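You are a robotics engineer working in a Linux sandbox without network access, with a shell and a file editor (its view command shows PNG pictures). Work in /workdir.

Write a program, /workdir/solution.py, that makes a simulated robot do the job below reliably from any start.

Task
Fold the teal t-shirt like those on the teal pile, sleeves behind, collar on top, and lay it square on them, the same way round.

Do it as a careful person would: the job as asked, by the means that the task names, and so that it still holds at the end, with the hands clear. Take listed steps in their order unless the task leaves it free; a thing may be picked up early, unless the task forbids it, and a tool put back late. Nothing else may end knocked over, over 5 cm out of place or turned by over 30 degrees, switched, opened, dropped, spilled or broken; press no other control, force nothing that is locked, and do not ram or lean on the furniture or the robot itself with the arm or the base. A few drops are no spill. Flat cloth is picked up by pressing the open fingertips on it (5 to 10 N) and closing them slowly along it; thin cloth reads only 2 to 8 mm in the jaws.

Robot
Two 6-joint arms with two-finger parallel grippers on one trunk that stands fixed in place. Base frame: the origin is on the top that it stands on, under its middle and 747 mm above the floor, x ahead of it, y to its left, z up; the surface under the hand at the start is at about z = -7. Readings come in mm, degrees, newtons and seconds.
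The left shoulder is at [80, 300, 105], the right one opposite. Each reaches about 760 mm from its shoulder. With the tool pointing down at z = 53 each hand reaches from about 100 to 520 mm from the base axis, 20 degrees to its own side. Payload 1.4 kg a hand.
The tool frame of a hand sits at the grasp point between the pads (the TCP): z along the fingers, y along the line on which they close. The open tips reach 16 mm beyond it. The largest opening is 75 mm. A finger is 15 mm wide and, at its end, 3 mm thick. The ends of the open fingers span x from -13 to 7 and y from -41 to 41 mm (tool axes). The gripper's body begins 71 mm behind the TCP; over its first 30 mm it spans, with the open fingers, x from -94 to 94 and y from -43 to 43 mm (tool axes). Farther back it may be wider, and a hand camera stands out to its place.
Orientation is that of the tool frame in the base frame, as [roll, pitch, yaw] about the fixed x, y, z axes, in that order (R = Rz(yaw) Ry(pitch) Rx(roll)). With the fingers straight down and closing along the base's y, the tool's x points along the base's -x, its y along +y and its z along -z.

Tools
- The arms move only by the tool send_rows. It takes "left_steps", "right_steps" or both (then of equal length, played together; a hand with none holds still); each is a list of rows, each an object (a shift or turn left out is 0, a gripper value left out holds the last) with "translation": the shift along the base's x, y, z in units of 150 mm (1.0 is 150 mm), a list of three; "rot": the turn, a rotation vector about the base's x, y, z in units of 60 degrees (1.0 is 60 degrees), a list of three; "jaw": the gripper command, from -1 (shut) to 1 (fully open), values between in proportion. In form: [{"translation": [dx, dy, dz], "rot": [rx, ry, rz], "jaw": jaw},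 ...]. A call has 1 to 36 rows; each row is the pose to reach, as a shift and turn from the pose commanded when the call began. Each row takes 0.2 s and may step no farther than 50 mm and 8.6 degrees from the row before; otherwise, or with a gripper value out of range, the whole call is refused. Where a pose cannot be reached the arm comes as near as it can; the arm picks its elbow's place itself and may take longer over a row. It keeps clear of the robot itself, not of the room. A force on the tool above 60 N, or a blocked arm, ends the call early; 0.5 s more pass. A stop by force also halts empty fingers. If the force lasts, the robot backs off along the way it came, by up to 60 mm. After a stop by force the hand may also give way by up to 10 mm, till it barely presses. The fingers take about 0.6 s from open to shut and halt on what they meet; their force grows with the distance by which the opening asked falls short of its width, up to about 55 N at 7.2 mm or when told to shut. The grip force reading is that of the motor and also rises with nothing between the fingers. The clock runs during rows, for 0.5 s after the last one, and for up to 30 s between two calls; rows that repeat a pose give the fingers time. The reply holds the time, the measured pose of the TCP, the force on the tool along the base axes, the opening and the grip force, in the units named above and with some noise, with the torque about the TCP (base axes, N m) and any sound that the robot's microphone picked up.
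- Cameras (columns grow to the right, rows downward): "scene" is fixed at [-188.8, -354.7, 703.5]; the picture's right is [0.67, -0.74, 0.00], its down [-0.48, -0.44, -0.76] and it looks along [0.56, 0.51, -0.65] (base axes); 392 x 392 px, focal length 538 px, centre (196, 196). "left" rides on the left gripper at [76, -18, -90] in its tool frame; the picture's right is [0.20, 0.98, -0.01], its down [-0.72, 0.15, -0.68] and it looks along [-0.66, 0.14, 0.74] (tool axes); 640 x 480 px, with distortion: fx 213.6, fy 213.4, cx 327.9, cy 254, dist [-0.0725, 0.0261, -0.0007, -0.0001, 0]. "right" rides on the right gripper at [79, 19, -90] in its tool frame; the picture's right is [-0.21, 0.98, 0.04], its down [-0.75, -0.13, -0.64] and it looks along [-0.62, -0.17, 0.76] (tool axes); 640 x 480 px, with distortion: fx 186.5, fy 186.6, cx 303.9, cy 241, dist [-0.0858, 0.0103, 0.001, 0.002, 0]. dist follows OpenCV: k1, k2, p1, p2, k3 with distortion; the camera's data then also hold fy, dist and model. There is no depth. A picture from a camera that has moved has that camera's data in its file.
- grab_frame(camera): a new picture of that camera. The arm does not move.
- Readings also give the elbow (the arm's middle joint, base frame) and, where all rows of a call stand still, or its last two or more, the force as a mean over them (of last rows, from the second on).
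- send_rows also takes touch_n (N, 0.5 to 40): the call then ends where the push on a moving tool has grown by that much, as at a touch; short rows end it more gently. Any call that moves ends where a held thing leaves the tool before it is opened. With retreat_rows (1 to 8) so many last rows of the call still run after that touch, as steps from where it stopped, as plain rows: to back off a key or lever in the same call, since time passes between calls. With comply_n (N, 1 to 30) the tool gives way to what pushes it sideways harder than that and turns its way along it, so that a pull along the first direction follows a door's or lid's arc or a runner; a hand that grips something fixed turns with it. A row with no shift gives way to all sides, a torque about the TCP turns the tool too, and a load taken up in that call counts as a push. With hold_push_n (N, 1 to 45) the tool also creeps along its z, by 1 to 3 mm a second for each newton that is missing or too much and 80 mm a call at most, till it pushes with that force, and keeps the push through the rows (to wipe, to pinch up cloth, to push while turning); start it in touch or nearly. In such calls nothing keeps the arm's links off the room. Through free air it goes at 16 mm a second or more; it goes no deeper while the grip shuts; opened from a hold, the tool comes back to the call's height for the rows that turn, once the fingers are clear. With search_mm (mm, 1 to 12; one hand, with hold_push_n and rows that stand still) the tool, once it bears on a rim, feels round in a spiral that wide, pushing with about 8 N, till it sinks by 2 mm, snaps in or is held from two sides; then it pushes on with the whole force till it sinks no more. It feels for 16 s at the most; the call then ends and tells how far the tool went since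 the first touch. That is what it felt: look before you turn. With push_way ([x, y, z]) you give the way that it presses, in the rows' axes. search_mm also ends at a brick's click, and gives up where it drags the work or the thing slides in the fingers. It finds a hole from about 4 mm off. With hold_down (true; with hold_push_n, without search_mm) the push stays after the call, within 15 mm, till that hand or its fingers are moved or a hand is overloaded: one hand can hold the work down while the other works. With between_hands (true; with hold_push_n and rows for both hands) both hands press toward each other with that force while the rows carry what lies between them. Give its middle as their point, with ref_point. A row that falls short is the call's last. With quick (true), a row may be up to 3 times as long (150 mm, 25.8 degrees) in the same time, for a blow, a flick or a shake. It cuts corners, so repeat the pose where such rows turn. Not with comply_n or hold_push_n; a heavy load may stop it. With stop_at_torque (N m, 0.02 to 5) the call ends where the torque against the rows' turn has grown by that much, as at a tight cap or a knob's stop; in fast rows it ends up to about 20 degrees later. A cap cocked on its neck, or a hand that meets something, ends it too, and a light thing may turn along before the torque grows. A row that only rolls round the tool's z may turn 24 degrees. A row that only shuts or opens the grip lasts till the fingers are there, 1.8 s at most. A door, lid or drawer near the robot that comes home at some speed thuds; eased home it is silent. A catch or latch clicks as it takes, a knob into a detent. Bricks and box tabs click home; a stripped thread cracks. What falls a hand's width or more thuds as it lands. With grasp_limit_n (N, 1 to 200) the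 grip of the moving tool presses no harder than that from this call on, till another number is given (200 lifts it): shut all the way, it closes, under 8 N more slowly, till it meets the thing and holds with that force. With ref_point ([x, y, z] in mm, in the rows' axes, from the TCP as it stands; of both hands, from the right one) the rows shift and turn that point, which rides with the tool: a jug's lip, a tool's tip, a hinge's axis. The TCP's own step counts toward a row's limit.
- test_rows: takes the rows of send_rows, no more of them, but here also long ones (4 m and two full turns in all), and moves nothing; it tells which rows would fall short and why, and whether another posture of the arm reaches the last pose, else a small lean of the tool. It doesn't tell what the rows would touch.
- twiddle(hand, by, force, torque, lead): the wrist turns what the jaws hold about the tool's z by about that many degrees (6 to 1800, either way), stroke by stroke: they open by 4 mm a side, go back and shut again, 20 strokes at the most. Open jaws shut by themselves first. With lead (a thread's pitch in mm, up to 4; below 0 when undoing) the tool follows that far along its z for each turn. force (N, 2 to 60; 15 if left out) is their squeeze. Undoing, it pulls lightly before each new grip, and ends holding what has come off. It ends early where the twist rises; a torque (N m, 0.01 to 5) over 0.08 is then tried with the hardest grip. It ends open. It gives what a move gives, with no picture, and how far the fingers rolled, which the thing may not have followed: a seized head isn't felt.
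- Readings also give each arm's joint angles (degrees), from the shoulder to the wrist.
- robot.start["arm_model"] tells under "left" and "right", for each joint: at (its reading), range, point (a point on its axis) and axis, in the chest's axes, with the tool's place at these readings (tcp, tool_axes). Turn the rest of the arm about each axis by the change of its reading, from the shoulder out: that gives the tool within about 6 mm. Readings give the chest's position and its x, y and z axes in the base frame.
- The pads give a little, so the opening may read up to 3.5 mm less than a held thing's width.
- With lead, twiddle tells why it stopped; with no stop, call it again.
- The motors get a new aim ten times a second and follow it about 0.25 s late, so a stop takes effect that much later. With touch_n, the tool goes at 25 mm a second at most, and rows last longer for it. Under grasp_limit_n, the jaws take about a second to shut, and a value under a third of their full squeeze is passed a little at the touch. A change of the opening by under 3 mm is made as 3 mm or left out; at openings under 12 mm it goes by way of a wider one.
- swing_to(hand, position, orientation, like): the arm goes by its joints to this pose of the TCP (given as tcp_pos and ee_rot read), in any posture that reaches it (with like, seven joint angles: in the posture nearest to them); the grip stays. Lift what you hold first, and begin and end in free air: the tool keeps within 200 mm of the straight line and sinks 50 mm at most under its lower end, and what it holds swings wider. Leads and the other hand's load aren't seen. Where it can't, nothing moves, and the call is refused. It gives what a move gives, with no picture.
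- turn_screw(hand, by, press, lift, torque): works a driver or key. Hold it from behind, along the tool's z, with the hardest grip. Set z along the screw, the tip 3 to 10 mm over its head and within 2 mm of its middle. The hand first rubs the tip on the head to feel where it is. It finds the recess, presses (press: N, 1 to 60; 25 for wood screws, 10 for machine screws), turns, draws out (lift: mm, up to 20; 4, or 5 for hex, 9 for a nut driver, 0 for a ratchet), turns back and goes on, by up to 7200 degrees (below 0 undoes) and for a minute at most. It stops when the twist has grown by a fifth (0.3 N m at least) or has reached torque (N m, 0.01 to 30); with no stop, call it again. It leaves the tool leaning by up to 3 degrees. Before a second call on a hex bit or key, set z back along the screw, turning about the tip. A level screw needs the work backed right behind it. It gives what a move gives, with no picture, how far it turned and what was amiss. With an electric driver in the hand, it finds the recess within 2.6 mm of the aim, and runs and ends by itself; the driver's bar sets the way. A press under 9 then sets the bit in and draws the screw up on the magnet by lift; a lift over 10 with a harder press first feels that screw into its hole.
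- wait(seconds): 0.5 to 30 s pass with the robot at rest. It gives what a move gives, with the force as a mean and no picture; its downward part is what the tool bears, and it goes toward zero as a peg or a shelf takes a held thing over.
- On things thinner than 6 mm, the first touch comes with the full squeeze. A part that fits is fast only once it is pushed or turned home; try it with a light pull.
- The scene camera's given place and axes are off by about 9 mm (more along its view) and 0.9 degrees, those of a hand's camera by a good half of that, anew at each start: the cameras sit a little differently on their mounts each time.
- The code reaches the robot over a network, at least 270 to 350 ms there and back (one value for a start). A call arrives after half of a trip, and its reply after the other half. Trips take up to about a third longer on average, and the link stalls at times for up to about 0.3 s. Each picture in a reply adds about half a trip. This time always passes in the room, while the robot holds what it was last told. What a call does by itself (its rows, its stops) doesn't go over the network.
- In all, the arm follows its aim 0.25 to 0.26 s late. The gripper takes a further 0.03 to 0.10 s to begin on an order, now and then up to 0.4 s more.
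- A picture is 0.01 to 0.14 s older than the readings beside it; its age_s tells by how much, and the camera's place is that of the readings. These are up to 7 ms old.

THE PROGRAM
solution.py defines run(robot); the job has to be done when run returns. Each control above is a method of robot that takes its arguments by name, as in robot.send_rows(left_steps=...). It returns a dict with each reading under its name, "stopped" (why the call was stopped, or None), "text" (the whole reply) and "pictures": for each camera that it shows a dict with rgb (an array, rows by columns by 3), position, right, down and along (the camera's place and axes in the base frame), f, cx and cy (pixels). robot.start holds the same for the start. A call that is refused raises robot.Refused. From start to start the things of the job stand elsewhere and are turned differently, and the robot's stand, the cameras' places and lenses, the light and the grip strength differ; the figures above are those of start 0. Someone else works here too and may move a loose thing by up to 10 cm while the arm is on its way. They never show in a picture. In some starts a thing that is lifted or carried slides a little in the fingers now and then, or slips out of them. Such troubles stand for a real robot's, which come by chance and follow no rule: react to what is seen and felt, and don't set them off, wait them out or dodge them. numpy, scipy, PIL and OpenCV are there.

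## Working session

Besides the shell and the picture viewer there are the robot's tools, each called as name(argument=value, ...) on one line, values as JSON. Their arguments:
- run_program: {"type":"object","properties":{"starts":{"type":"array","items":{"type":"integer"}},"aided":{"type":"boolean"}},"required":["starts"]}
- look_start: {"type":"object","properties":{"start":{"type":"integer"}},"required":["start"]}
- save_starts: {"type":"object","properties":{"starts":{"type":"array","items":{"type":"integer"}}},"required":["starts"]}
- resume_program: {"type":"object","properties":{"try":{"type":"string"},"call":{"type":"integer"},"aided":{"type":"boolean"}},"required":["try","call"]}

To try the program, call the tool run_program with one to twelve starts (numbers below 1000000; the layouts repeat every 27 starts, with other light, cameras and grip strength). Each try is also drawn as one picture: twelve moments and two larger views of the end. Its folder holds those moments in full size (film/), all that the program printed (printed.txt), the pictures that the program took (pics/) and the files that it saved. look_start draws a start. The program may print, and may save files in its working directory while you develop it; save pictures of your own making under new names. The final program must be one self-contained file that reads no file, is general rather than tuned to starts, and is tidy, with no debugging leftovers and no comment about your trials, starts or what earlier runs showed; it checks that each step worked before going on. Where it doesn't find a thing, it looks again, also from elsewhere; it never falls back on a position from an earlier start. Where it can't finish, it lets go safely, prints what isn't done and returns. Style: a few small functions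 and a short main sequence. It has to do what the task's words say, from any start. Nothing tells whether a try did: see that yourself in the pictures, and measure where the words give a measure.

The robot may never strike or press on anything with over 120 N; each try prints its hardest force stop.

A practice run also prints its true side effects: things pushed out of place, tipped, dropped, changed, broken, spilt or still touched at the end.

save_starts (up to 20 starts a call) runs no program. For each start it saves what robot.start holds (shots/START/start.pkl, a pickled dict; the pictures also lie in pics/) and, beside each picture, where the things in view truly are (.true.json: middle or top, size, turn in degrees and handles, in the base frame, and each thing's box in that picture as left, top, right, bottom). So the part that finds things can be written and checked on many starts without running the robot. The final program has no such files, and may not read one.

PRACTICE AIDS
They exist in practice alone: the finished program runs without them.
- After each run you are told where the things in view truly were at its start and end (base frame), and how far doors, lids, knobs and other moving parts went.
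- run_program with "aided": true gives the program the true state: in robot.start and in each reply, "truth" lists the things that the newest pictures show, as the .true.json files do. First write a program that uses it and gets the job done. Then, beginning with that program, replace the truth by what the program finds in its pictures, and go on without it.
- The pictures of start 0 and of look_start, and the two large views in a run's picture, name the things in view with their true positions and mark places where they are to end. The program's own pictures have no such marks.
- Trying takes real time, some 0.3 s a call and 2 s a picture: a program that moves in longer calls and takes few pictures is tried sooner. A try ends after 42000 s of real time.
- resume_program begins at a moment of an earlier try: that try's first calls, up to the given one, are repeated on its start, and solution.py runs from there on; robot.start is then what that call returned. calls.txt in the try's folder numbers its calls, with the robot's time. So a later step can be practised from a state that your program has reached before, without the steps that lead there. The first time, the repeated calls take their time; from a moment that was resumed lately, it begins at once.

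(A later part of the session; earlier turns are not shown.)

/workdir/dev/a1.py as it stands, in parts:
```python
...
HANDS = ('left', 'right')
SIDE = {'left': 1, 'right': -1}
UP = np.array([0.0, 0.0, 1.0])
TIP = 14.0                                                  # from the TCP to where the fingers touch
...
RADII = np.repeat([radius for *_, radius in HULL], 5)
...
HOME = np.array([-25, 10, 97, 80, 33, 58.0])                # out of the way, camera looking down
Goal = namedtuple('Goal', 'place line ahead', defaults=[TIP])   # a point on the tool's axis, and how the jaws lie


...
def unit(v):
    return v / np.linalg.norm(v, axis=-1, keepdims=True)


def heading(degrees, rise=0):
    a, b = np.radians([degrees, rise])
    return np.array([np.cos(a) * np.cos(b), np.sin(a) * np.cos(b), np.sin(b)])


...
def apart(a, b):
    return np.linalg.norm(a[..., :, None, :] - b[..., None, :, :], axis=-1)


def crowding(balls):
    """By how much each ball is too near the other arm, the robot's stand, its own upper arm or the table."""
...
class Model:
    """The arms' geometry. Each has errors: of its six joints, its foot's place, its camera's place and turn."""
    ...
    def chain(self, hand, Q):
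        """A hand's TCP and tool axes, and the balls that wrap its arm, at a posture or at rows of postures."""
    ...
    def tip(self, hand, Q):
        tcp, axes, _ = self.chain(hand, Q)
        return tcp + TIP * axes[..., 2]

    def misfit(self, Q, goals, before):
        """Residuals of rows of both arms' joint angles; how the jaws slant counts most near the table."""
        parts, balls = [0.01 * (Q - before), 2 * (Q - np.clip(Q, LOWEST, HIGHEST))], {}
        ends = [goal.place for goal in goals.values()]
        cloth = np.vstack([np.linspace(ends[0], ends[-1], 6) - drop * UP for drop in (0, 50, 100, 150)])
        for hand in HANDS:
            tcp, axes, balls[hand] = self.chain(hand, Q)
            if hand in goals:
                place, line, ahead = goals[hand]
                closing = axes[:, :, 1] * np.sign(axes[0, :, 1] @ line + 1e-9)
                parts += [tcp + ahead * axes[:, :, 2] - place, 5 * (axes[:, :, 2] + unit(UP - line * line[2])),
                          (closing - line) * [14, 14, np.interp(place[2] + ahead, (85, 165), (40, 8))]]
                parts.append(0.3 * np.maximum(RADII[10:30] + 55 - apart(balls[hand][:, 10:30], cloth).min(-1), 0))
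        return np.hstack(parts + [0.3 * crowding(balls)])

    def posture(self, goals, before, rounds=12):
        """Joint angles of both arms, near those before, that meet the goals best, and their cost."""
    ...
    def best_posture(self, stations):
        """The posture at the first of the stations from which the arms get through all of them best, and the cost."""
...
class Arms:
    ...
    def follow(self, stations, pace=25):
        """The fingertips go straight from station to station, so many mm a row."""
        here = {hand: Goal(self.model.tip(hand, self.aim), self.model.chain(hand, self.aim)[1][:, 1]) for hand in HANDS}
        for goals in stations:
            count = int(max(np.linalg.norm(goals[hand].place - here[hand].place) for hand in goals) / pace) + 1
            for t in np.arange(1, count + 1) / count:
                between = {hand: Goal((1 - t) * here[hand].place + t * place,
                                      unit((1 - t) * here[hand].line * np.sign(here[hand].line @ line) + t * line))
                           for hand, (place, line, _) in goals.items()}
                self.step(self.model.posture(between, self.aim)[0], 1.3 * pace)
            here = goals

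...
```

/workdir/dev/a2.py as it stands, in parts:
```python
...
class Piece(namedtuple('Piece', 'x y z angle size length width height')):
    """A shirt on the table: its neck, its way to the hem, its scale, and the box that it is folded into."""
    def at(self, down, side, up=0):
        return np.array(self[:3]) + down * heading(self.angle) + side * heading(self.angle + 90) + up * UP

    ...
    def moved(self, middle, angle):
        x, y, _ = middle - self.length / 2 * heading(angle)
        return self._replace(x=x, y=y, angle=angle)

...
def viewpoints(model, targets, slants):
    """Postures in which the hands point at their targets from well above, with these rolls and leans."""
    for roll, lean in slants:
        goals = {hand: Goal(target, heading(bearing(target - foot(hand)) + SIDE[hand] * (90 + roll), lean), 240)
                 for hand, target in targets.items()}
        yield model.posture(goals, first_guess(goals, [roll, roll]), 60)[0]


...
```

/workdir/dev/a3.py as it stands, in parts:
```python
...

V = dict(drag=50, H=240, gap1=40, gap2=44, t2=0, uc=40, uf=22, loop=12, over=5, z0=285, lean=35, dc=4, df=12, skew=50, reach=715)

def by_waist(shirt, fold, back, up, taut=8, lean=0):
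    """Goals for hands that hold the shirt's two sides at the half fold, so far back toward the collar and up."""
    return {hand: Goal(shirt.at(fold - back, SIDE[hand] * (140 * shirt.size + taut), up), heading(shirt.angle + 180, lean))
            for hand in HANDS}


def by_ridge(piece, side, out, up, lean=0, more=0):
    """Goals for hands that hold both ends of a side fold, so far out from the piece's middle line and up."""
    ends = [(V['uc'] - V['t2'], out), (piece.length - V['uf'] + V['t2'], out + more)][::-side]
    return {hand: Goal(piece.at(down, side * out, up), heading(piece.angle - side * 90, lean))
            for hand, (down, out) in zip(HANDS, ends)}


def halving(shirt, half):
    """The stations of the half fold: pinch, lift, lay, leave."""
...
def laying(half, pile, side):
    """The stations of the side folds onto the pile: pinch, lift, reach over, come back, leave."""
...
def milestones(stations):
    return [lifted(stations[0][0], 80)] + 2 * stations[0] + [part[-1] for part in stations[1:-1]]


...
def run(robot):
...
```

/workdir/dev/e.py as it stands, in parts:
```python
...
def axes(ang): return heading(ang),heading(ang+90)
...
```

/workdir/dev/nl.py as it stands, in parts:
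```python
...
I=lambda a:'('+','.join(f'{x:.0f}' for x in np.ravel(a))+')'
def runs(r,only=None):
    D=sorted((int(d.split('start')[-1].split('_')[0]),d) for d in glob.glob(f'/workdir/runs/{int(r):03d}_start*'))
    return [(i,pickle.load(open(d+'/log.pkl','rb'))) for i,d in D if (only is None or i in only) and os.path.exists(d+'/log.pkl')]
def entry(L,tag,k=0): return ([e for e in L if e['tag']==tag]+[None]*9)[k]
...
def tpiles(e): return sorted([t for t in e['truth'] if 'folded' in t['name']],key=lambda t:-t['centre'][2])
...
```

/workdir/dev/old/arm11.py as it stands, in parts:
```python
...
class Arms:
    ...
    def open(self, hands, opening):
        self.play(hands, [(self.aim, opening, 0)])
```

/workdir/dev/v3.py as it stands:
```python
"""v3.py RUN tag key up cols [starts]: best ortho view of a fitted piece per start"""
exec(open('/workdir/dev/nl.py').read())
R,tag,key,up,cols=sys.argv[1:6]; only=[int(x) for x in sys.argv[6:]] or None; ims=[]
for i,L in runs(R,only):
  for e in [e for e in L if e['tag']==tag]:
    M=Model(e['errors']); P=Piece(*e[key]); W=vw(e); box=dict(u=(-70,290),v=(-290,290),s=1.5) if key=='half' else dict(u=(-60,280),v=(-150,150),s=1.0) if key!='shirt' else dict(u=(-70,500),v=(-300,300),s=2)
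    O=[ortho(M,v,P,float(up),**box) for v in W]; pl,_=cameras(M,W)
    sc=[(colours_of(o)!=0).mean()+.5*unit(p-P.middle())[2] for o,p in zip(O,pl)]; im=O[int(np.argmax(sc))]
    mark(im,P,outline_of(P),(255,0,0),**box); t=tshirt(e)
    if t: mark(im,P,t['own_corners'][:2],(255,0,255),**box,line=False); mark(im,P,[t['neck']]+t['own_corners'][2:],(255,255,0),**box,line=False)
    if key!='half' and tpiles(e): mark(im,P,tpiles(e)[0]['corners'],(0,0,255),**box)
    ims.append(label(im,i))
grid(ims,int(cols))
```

View /workdir/dev/m.png

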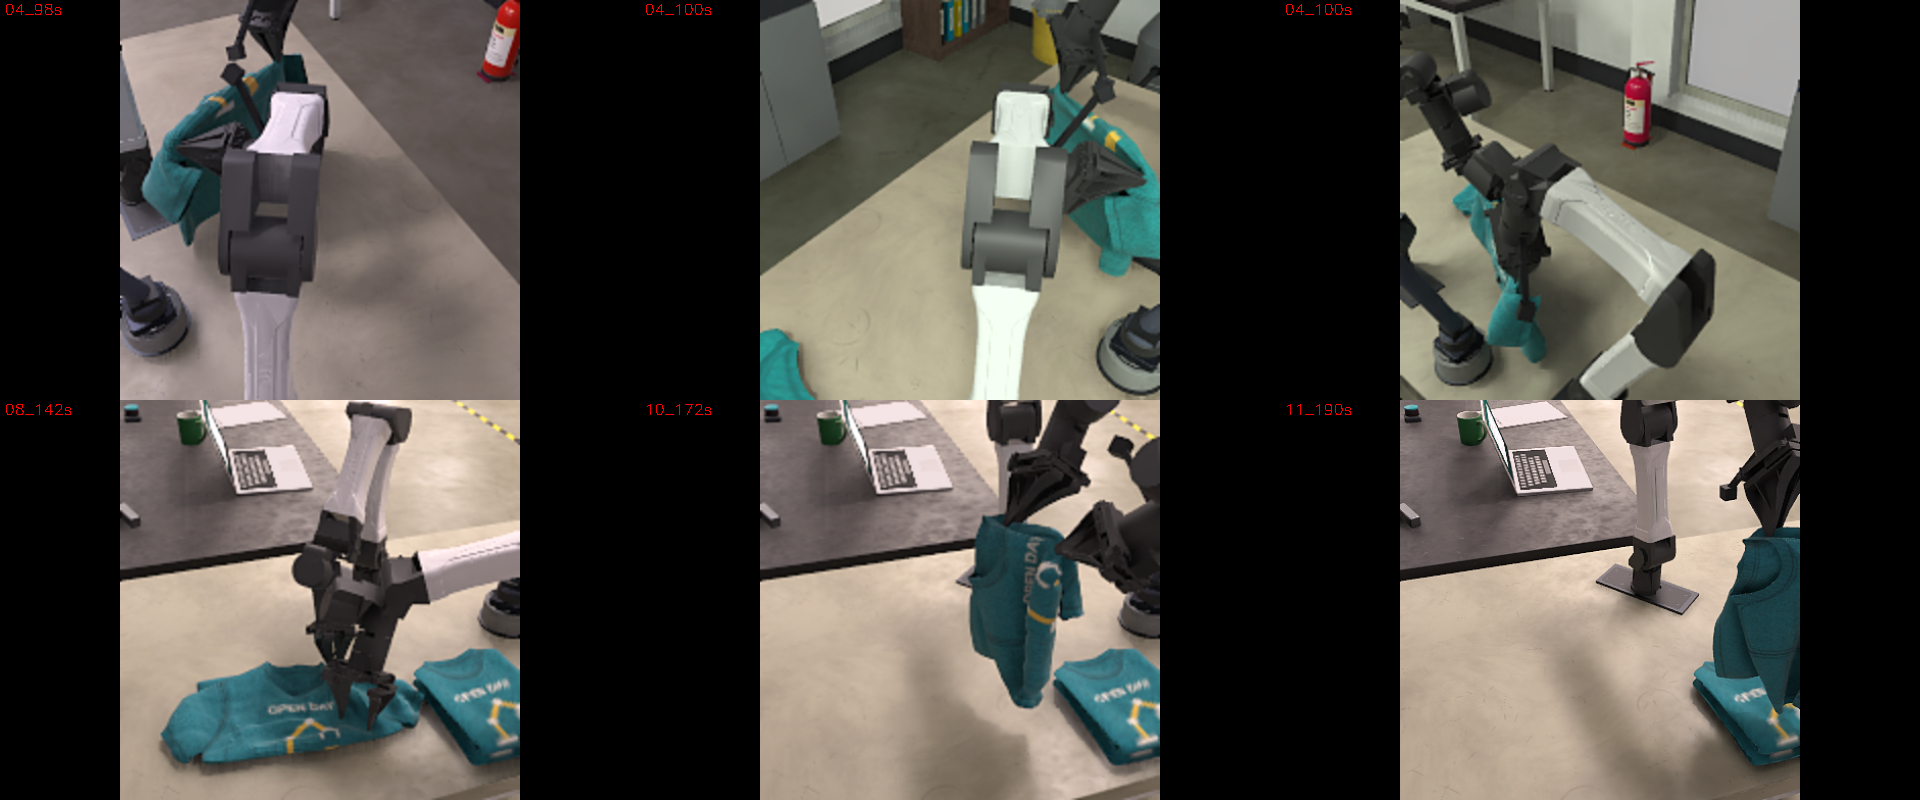

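```bash
cd /workdir/dev; python3 - <<'E'
s=open('a1.py').read()
s=s.replace("""Goal = namedtuple('Goal', 'place line ahead', defaults=[TIP])   # a point on the tool's axis, and how the jaws lie
""","""# A point so far ahead on the tool's axis, the line along which the jaws close, and the tool's tilt about that line.
Goal = namedtuple('Goal', 'place line tilt ahead', defaults=[0, TIP])
""")
a=s.index("                place, line, ahead = goals[hand]"); b=s.index("                parts.append(0.3 * np.maximum(RADII[10:30]")
s=s[:a]+"""                place, line, tilt, ahead = goals[hand]
                across, firm = unit(np.cross(line, UP)), 25 if ahead == TIP else 7
                slant = axes[:, 2:, 1] * np.sign(axes[0, :, 1] @ line + 1e-9) - line[2]
                parts += [tcp + ahead * axes[:, :, 2] - place, 4 * (axes[:, :, 2] - np.cross(line, across) - tilt * across),
                          firm * (across @ axes[:, :, 1:] - [0, tilt]), np.interp(place[2] + ahead, (85, 165), (40, 2)) * slant]
"""+s[b:]
s=s.replace("""unit((1 - t) * here[hand].line * np.sign(here[hand].line @ line) + t * line))
                           for hand, (place, line, _) in goals.items()}""","""unit((1 - t) * here[hand].line * np.sign(here[hand].line @ line) + t * line), tilt)
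                           for hand, (place, line, tilt, _) in goals.items()}""")
open('a1.py','w').write(s)
s=open('a2.py').read()
s=s.replace("(90 + roll), lean), 240)","(90 + roll), lean), 0, 240)")
open('a2.py','w').write(s)
s=open('a3.py').read()
s=s.replace("heading(shirt.angle + 180, lean))","heading(shirt.angle, lean), V['tilt1'] * SIDE[hand])").replace("heading(piece.angle - side * 90, lean))","heading(piece.angle - side * 90, lean), V['tilt2'] * SIDE[hand])").replace("reach=715)","reach=715, tilt1=0.2, tilt2=0.25)")
open('a3.py','w').write(s)
E
cat > t31.py <<'E'
exec(open('/workdir/dev/nl.py').read())
M=Model(); side=int(sys.argv[1]); H=Piece(0,0,0,0,1,214,600,14); P=Piece(0,0,0,0,1,210,186,38)
def rep(st):
    Q,c=M.best_posture(st); tw=[];pe=[];cr=[]
    for g in st:
        Q,_=M.posture(g,Q,30); B={}
        for h in HANDS:
            tcp,ax,B[h]=M.chain(h,Q); a=unit(np.cross(g[h].line,UP)); tw.append(np.linalg.norm(a@ax[:,1:]-[0,g[h].tilt])*57); pe.append(np.linalg.norm(M.tip(h,Q)-g[h].place))
        cr.append(crowding(B).max())
    return f'{c:4.0f}/{max(tw):2.0f}/{max(cr):2.0f}'
A=[0,20,40,60,80,100]; print('side',side,'angles',[side*a for a in A],' cost/twist/crowd')
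for x in (330,400,470):
  for y in (0,100,200,300,400):
    print(x,y,*[rep([g for part in laying(H,P.moved(np.array([x,y,0.]),side*a),side)[3:1:-1] for g in part[::-1][::(3 if len(part)==4 else 1)]]) for a in A],sep='  ',flush=True)
E
export OMP_NUM_THREADS=1; time (python3 t31.py -1 > /tmp/a & python3 t31.py 1 > /tmp/b; wait); cat /tmp/a /tmp/b
```

```text
side -1 angles [0, -20, -40, -60, -80, -100]  cost/twist/crowd
side 1 angles [0, 20, 40, 60, 80, 100]  cost/twist/crowdTraceback (most recent call last):
  File "/workdir/dev/t31.py", line 14, in <module>
    print(x,y,*[rep([g for part in laying(H,P.moved(np.array([x,y,0.]),side*a),side)[3:1:-1] for g in part[::-1][::(3 if len(part)==4 else 1)]]) for a in A],sep='  ',flush=True)
                ~~~^^^^^^^^^^^^^^^^^^^^^^^^^^^^^^^^^^^^^^^^^^^^^^^^^^^^^^^^^^^^^^^^^^^^^^^^^^^^^^^^^^^^^^^^^^^^^^^^^^^^^^^^^^^^^^^^^^^^^^^^^^^^^
  File "/workdir/dev/t31.py", line 9, in rep
    cr.append(crowding(B).max())
              ~~~~~~~~^^^
  File "<string>", line 82, in crowding
  File "<string>", line 75, in apart
ValueError: operands could not be broadcast together with shapes (35,1,0) (1,48,3) 
Traceback (most recent call last):
  File "/workdir/dev/t31.py", line 14, in <module>
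    print(x,y,*[rep([g for part in laying(H,P.moved(np.array([x,y,0.]),side*a),side)[3:1:-1] for g in part[::-1][::(3 if len(part)==4 else 1)]]) for a in A],sep='  ',flush=True)
                ~~~^^^^^^^^^^^^^^^^^^^^^^^^^^^^^^^^^^^^^^^^^^^^^^^^^^^^^^^^^^^^^^^^^^^^^^^^^^^^^^^^^^^^^^^^^^^^^^^^^^^^^^^^^^^^^^^^^^^^^^^^^^^^^
  File "/workdir/dev/t31.py", line 9, in rep
    cr.append(crowding(B).max())
              ~~~~~~~~^^^
  File "<string>", line 82, in crowding
  File "<string>", line 75, in apart
ValueError: operands could not be broadcast together with shapes (35,1,0) (1,48,3) 

real	0m1.503s
user	0m2.428s
sys	0m0.406s
```

```bash
cd /workdir/dev; sed -i 's/cr.append(crowding(B).max())/cr.append(crowding({h:b[None] for h,b in B.items()}).max())/' t31.py; export OMP_NUM_THREADS=1; time (python3 t31.py -1 > /tmp/a & python3 t31.py 1 > /tmp/b; wait); cat /tmp/a /tmp/b
```

```text
side -1 angles [0, -20, -40, -60, -80, -100]  cost/twist/crowd
330  0   180/20/10    85/ 9/ 3    77/13/ 3    16/ 5/ 3    15/ 5/ 3    16/ 5/ 4
330  100   171/18/ 4    77/10/ 3    60/15/ 3    15/ 5/ 3    36/11/ 2    15/ 5/ 4
330  200   203/13/ 9   103/19/ 4    51/ 7/ 8   130/20/11    24/ 7/ 4    16/ 5/ 4
330  300   341/20/13   158/15/13   176/22/11    29/ 8/ 4    16/ 5/ 4   123/14/ 9
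330  400  9907/33/14  4987/18/ 7  1598/ 9/ 4    40/ 7/ 4    96/12/ 3   470/26/10
400  0   340/18/10   112/12/ 6    48/12/ 3    15/ 5/ 3    14/ 5/ 3    15/ 5/ 4
400  100   310/27/ 6    81/12/ 4    23/ 5/ 3    15/ 5/ 3    17/ 6/ 3    15/ 5/ 4
400  200   274/26/12    80/14/ 4    21/ 5/ 3    17/ 5/ 3    15/ 5/ 4    16/ 5/ 4
400  300  1761/29/14   580/13/11    66/ 8/ 9    18/ 5/ 4    19/ 5/ 4    35/ 7/ 3
400  400  21164/29/ 8  12588/11/11  5601/ 6/ 3  1431/ 5/ 3   116/20/ 0   295/34/ 0
470  0   615/35/15   201/17/ 9    32/ 5/ 3    16/ 5/ 3    14/ 5/ 3    15/ 5/ 4
470  100   450/17/ 9   143/17/ 8    26/ 5/ 3    18/ 5/ 3    15/ 5/ 3    15/ 5/ 4
470  200   548/25/ 6   127/13/12    34/ 5/ 3    27/ 5/ 3    15/ 5/ 4    16/ 5/ 4
470  300  7035/34/11  3949/18/13  1510/ 8/10    82/ 8/ 4    30/ 5/ 4    62/10/ 1
470  400  41719/34/10  28929/16/ 9  16087/ 4/ 1  6373/ 7/ 2  1428/16/ 0   334/29/ 0
side 1 angles [0, 20, 40, 60, 80, 100]  cost/twist/crowd
330  0   187/19/10    85/ 9/ 4    77/13/ 4    16/ 5/ 4    14/ 5/ 4    16/ 5/ 4
330  100   730/30/22   319/11/16   110/ 9/ 9    24/ 6/ 4    14/ 5/ 4    49/ 8/ 7
330  200  1798/25/34   555/43/10   366/31/ 9   166/12/11    16/ 5/ 4    23/ 7/ 3
330  300  2936/58/ 7  2644/27/20   714/39/18   739/33/15   115/12/ 8    18/ 5/ 4
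330  400  1619/34/16   948/40/ 7   540/26/ 6   472/29/ 3   568/29/10   151/25/ 0
400  0   337/20/11   112/12/ 6    48/12/ 4    14/ 5/ 4    14/ 5/ 4    15/ 5/ 4
400  100   589/44/ 4   293/18/10   117/18/ 4    17/ 5/ 4    14/ 5/ 4    14/ 5/ 4
400  200  1882/38/24   548/42/ 8   343/22/11    53/ 9/ 4    15/ 5/ 4    14/ 5/ 4
400  300  3468/38/23  2541/23/20   516/39/ 9   324/25/ 8    60/11/ 1    22/ 5/ 4
400  400  2674/50/ 6  1010/35/ 0   538/19/ 0  1060/43/ 0   327/32/ 0   280/20/ 1
470  0   602/40/ 9   194/16/11    32/ 5/ 4    15/ 5/ 4    14/ 5/ 4    15/ 5/ 4
470  100  1177/37/17   372/25/12   115/14/ 7    17/ 5/ 4    14/ 5/ 4    14/ 5/ 4
470  200  2274/38/18   599/39/ 7   475/25/11    54/12/ 1    17/ 5/ 4    14/ 5/ 4
470  300  3969/37/ 8   855/46/ 6   579/38/ 5   424/27/ 0   125/15/ 0    53/10/ 4
470  400  5049/42/21  1817/33/ 3   740/22/ 0   856/29/ 1   664/26/ 0  2724/15/ 0
real	1m37.271s
user	3m9.692s
sys	0m0.342s
```

```bash
cd /workdir/dev; cat > t32.py <<'E'
exec(open('/workdir/dev/nl.py').read())
def pose(e,e0):
    out=[]
    for t,t0 in zip(tpiles(e),tpiles(e0)): out.append(I(t['centre']))
    return out
for i,L in runs(sys.argv[1]):
    e=entry(L,'plan'); P,N=Piece(*e['pile']),Piece(*e['near']); f=lambda p:I([*p.at(100,0)[:2],p.angle]); o=[i,'home',f(P),'want',f(N)]
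    for tag,key in (('near','near'),('end','stack'),('back','stack')):
        g=entry(L,tag)
        if g: o+=[tag,f(Piece(*g[key]))]
    if g: o+=['moved',*[I(np.subtract(a['centre'],b['centre'])) for a,b in zip(tpiles(g),tpiles(e))]]
    print(*o)
E
export OMP_NUM_THREADS=1; python3 t32.py 18; python3 v3.py 18 near near 28 4
```

```text
0 home (388,326,-5) want (385,214,-18) near (387,213,-31) end (389,217,-29) back (399,339,-8) moved (13,4,-3) (12,6,-1)
1 home (398,406,-11) want (382,208,-19) near (383,202,-27) end (387,214,-26) back (414,425,-15) moved (16,9,-4) (16,10,-2)
3 home (434,492,24) want (424,244,63) near (417,243,76) end (417,246,74) back (448,490,35) moved (11,-12,-4) (13,-9,-2)
4 home (333,418,-5) want (351,232,-16) near (351,229,-26) end (353,235,-25) back (350,438,-9) moved (20,10,-3) (19,12,-1)
5 home (607,208,-51) want (517,124,-51) near (511,130,-50) end (510,127,-53) back (600,199,-50) moved (-10,-11,-4) (-7,-8,-2)
9 home (367,434,47) want (384,333,74) near (383,334,83) end (384,334,79) back (363,448,59) moved (-5,8,-3) (-6,11,-1)
11 home (423,250,8) want (409,115,-29) near (406,108,-37) end (410,119,-37) back (442,253,-2) moved (19,-12,-2) (18,-11,-1)
12 home (399,335,13) want (400,209,-19) near (398,213,-26) end (401,220,-23) back (413,353,4) moved (18,12,-3) (17,11,-1)
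16 home (261,44,54) want (261,44,54)
19 home (376,411,-71) want (377,310,-71) near (377,305,-69) end (385,309,-67) back (379,420,-70) moved (-3,6,-3) (-4,9,-1)
23 home (459,398,-11) want (423,188,-22) near (420,184,-33) end (423,190,-32) back (471,407,-12) moved (13,0,-3) (13,1,-1)
26 home (418,443,64) want (403,362,76) near (401,363,84) end (399,368,80) back (411,463,70) moved (-7,8,-3) (-6,12,-1)
```

View /workdir/dev/m.png

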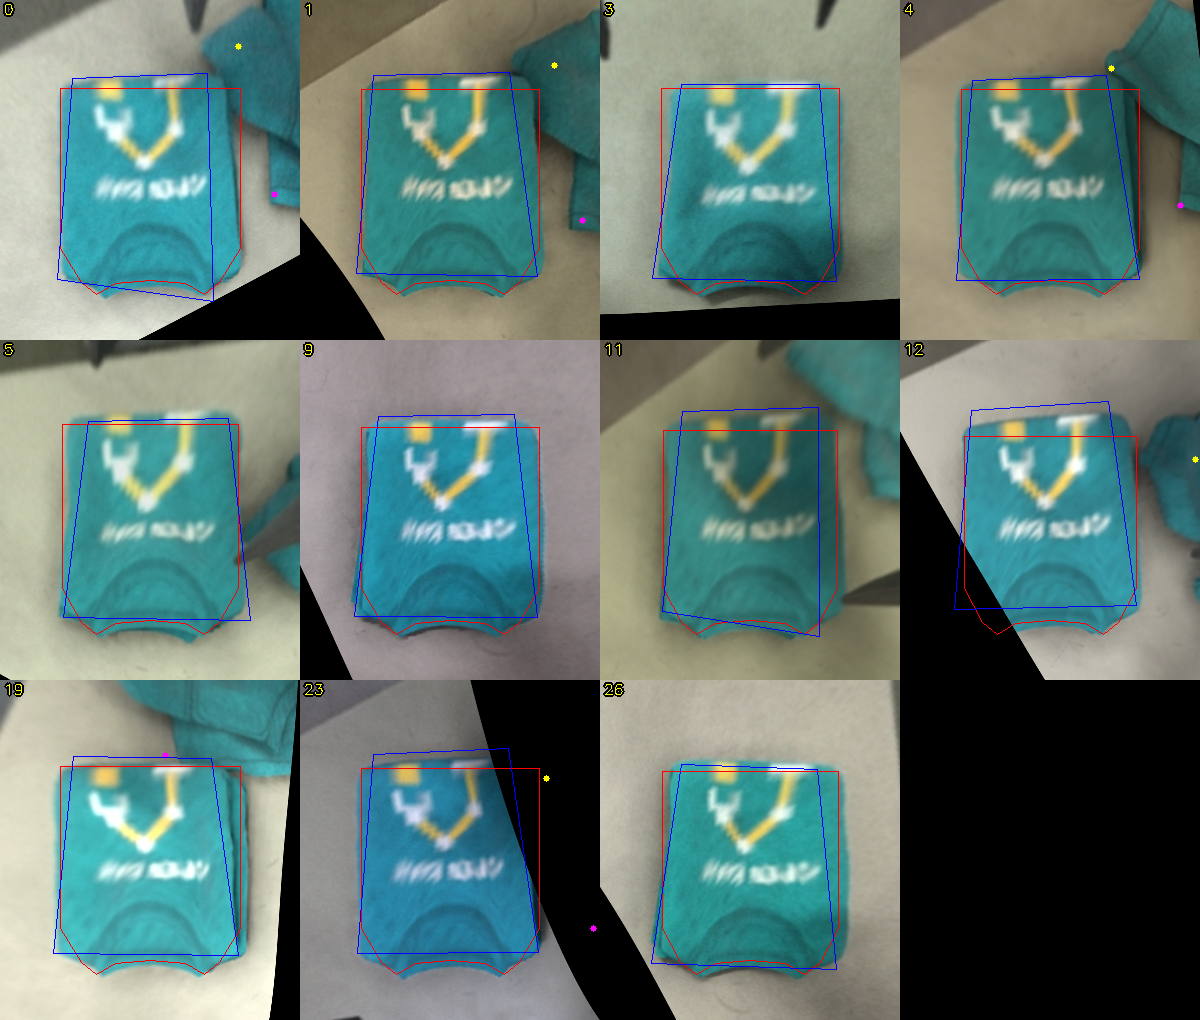

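```bash
cd /workdir/dev; python3 - <<'E'
s=open('t31.py').read(); s=s[:s.index('A=[0,20')]
open('t33.py','w').write(s+"""
S=Piece(110,-20,0,0,1,435,600,2); A=[0,-15,-30,-45,-60]; print(['op2 pinch+lift','op1'][side>0],A)
for x in (300,360,420,480):
  for y in (-60,-130,-200,-270):
    Hs=[H.moved(np.array([x,y,0.]),a) for a in A]
    if side>0: print(x,y,*[rep(halving(S,h)[0]+halving(S,h)[1][1:]+halving(S,h)[2][-1:]) for h in Hs],sep='  ',flush=True)
    else: print(x,y,*[rep(laying(h,P,-1)[0]+laying(h,P,-1)[1][1:3]) for h in Hs],sep='  ',flush=True)
""")
E
export OMP_NUM_THREADS=1; time (python3 t33.py -1 > /tmp/a & python3 t33.py 1 > /tmp/b; wait); paste /tmp/a /tmp/b
```

```text
op2 pinch+lift [0, -15, -30, -45, -60]	op1 [0, -15, -30, -45, -60]
300  -60   148/15/14    87/ 6/ 9    61/ 5/ 4   122/21/ 4    30/ 6/ 4	300  -60    42/ 8/ 0   104/21/ 0    42/12/ 0    29/ 2/ 2   206/16/14
300  -130   436/20/12   201/ 9/15    94/ 6/ 9    81/ 5/ 4    51/10/ 4	300  -130    55/ 8/ 0   176/21/ 0   138/24/ 0   128/13/ 0   315/17/10
300  -200   751/24/11   463/12/18   218/ 8/13   128/ 5/11   131/19/ 6	300  -200    61/ 7/ 0   230/21/ 0   361/38/ 3   344/25/ 0   451/35/ 9
300  -270  1259/45/19   857/42/20   540/29/16   296/18/13   180/11/10	300  -270   270/25/ 1   211/17/ 0   525/24/ 0   735/39/ 7   902/30/14
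360  -60   228/11/21   112/ 7/ 9    75/ 5/ 4    76/13/ 4    22/ 5/ 4	360  -60    18/ 2/ 0    54/14/ 0    74/13/ 0   125/ 6/ 0   272/17/ 0
360  -130   473/34/16   198/10/15    85/ 6/ 6   107/ 9/ 4    38/ 5/ 4	360  -130    22/ 2/ 0    34/ 5/ 0   168/20/ 0   285/27/ 0   417/19/ 0
360  -200   687/25/11   389/11/17   182/ 9/12   112/ 6/ 4    96/15/ 4	360  -200    45/ 5/ 0    82/12/ 0   204/20/ 0   487/29/ 7   698/24/ 0
360  -270  1128/34/17   702/32/21   383/24/17   207/18/ 9   244/26/ 6	360  -270   223/22/ 3   200/26/ 0   371/18/ 5   773/43/28  1187/23/ 8
420  -60   361/26/ 8   208/19/12   104/ 5/ 5    56/10/ 4    27/ 5/ 4	420  -60    13/ 1/ 0    35/ 5/ 0   179/18/ 0   304/18/ 0   517/20/ 0
420  -130   451/28/ 7   261/18/15   124/ 9/ 8   147/22/ 4    39/ 5/ 4	420  -130    31/ 7/ 0    63/11/ 0   247/25/ 0   476/34/ 9   683/52/ 5
420  -200   761/29/11   423/27/18   202/15/10   142/11/ 2    67/ 6/ 4	420  -200    85/15/ 0   140/15/ 0   369/22/ 6   735/29/13  1025/23/ 3
420  -270  1192/35/27   695/33/18   370/28/11   247/22/ 2   172/17/ 5	420  -270   175/24/ 1   312/33/ 9   599/42/28  1173/26/18  1672/21/24
480  -60   543/33/ 8   375/25/14   198/11/11    65/ 5/ 5    39/ 5/ 4	480  -60    31/ 6/ 0   133/18/ 0   336/32/ 5   572/22/ 0   712/53/10
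480  -130   631/33/10   418/27/ 7   224/14/10   127/18/ 6    46/ 5/ 4	480  -130    95/15/ 0   185/20/ 1   443/27/ 9   791/25/ 0   933/55/30
480  -200   936/32/17   561/27/20   298/23/13   283/17/ 2    82/10/ 2	480  -200   187/25/ 0   341/17/ 5   641/43/29  1118/24/10  1555/22/21
480  -270  1506/36/37   888/35/31   479/31/21   464/26/ 7   274/21/ 0	480  -270   301/32/ 7   538/41/29  1072/47/50  1857/ 4/14  3806/23/29
real	1m11.092s
user	2m16.602s
sys	0m0.316s
```

```bash
cd /workdir/dev; sed -e 's/A=\[0,-15,-30,-45,-60\]/A=[0,15,30,45,60]/; s/laying(h,P,-1)/laying(h,P,1)/g' t33.py > t34.py
export OMP_NUM_THREADS=1; time (python3 t34.py -1 > /tmp/a & python3 t34.py 1 > /tmp/b; wait); paste /tmp/a /tmp/b
```

```text
op2 pinch+lift [0, 15, 30, 45, 60]	op1 [0, 15, 30, 45, 60]
300  -60   101/10/ 7    89/ 9/ 4   163/25/ 4    66/11/ 4    18/ 5/ 4	300  -60    42/ 8/ 0    45/11/ 0    37/ 7/ 0    39/ 7/ 0    67/10/ 0
300  -130   222/20/10   203/27/ 6   167/24/ 4    45/ 7/ 5    96/13/18	300  -130    55/ 8/ 0    46/ 9/ 0   148/24/ 0   105/19/ 0   128/21/ 0
300  -200   379/29/13   262/28/ 7   105/13/ 6   168/19/16   161/22/ 9	300  -200    61/ 7/ 0   198/21/ 0   189/28/ 0   455/36/ 0   312/31/23
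300  -270   531/29/15   296/19/19   301/28/16   206/25/ 9    76/ 7/ 7	300  -270   270/25/ 1   248/31/ 0   237/29/13   451/34/32   963/42/51
360  -60   236/18/12   113/ 8/ 8   110/17/ 4    36/ 6/ 4    30/ 5/ 4	360  -60    18/ 2/ 0    32/ 9/ 0    29/ 5/ 0    68/ 9/ 0   164/17/ 0
360  -130   308/26/12   230/25/10    70/10/ 4    35/ 5/ 4    26/ 5/ 4	360  -130    22/ 2/ 0    53/11/ 0    43/ 6/ 0    72/ 9/ 0   159/16/ 0
360  -200   464/25/13   214/18/13    55/ 7/ 5    49/ 6/14    27/ 9/ 2	360  -200    45/ 5/ 0   116/15/ 0    82/14/ 0   133/19/ 0   214/25/ 1
360  -270   734/24/13   277/13/15   183/14/20    48/ 8/ 8    25/ 5/ 4	360  -270   223/22/ 3   148/17/ 0   499/43/ 0   207/26/ 4   591/34/32
420  -60   434/35/ 9   215/16/13    93/11/ 7    41/ 5/ 4    34/ 5/ 4	420  -60    13/ 1/ 0    20/ 4/ 0    77/10/ 0   210/21/ 0   340/31/ 0
420  -130   448/31/ 9   268/20/13    85/ 9/ 7    31/ 5/ 4    26/ 5/ 4	420  -130    31/ 7/ 0    29/ 6/ 0    99/10/ 0   190/19/ 0   524/42/ 0
420  -200   682/28/12   304/17/13   129/11/12    32/ 6/ 4    34/ 9/ 3	420  -200    85/15/ 0    64/10/ 1   117/12/ 0   421/40/ 0   651/49/ 0
420  -270  1852/29/14   824/18/13   270/10/12    86/12/ 2    29/ 5/ 4	420  -270   175/24/ 1   162/15/ 3   181/15/ 0   590/47/ 0   573/30/ 6
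480  -60   621/39/11   345/25/11   169/13/13    49/ 6/ 5    36/ 5/ 4	480  -60    31/ 6/ 0   101/12/ 0   234/13/ 0   422/21/ 0   524/24/ 0
480  -130   770/36/10   460/21/13   169/14/13    55/ 8/ 5    30/ 5/ 4	480  -130    95/15/ 0    98/ 8/ 0   248/16/ 0   398/34/ 0   752/41/ 0
480  -200  1436/32/12   659/19/14   258/14/13   111/14/ 3    31/ 5/ 4	480  -200   187/25/ 0   170/16/ 0   314/24/ 0   782/45/ 0   478/37/ 0
480  -270  5065/55/16  3465/23/13  1837/13/12   596/22/ 4    77/11/ 1	480  -270   301/32/ 7   339/23/ 2   384/28/ 0   728/45/ 0   763/36/ 5
real	1m20.596s
user	2m28.838s
sys	0m0.440s
```

```bash
cd /workdir/dev; python3 - <<'E'
s=open('a1.py').read()
s=s.replace("""    return np.linalg.norm(a[..., :, None, :] - b[..., None, :, :], axis=-1)""","""    return np.sqrt(abs((a * a).sum(-1)[..., None] + (b * b).sum(-1)[..., None, :] - 2 * a @ np.swapaxes(b, -1, -2)))""")
open('a1.py','w').write(s)
E
cat > t35.py <<'E'
exec(open('/workdir/dev/nl.py').read())
import cProfile,pstats
M=Model(); H=Piece(0,0,0,0,1,214,600,14).moved(np.array([360,-130,0]),35); P=Piece(0,0,0,0,1,210,186,38).moved(np.array([420,230,0]),80)
cProfile.run('[M.best_posture(milestones(laying(H,P,1))) for _ in range(5)]','/tmp/p'); pstats.Stats('/tmp/p').sort_stats('tottime').print_stats(12)
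E
OMP_NUM_THREADS=1 python3 t35.py | cut -c1-150 | tail -22; python3 -c "import scipy;print(scipy.__version__)"
```

```text
Tue Jan  5 03:27:09 2027    /tmp/p

         3332003 function calls in 4.218 seconds

   Ordered by: internal time
   List reduced from 122 to 12 due to restriction <12>

   ncalls  tottime  percall  cumtime  percall filename:lineno(function)
    18620    0.622    0.000    0.842    0.000 <string>:74(apart)
     5320    0.538    0.000    1.590    0.000 <string>:93(chain)
   111840    0.463    0.000    0.463    0.000 {method 'reduce' of 'numpy.ufunc' objects}
     2660    0.248    0.000    3.912    0.001 <string>:109(misfit)
    31920    0.173    0.000    0.173    0.000 <string>:58(turned)
     2660    0.150    0.000    1.037    0.000 <string>:78(crowding)
      120    0.119    0.001    4.212    0.035 <string>:125(posture)


1.16.1
```

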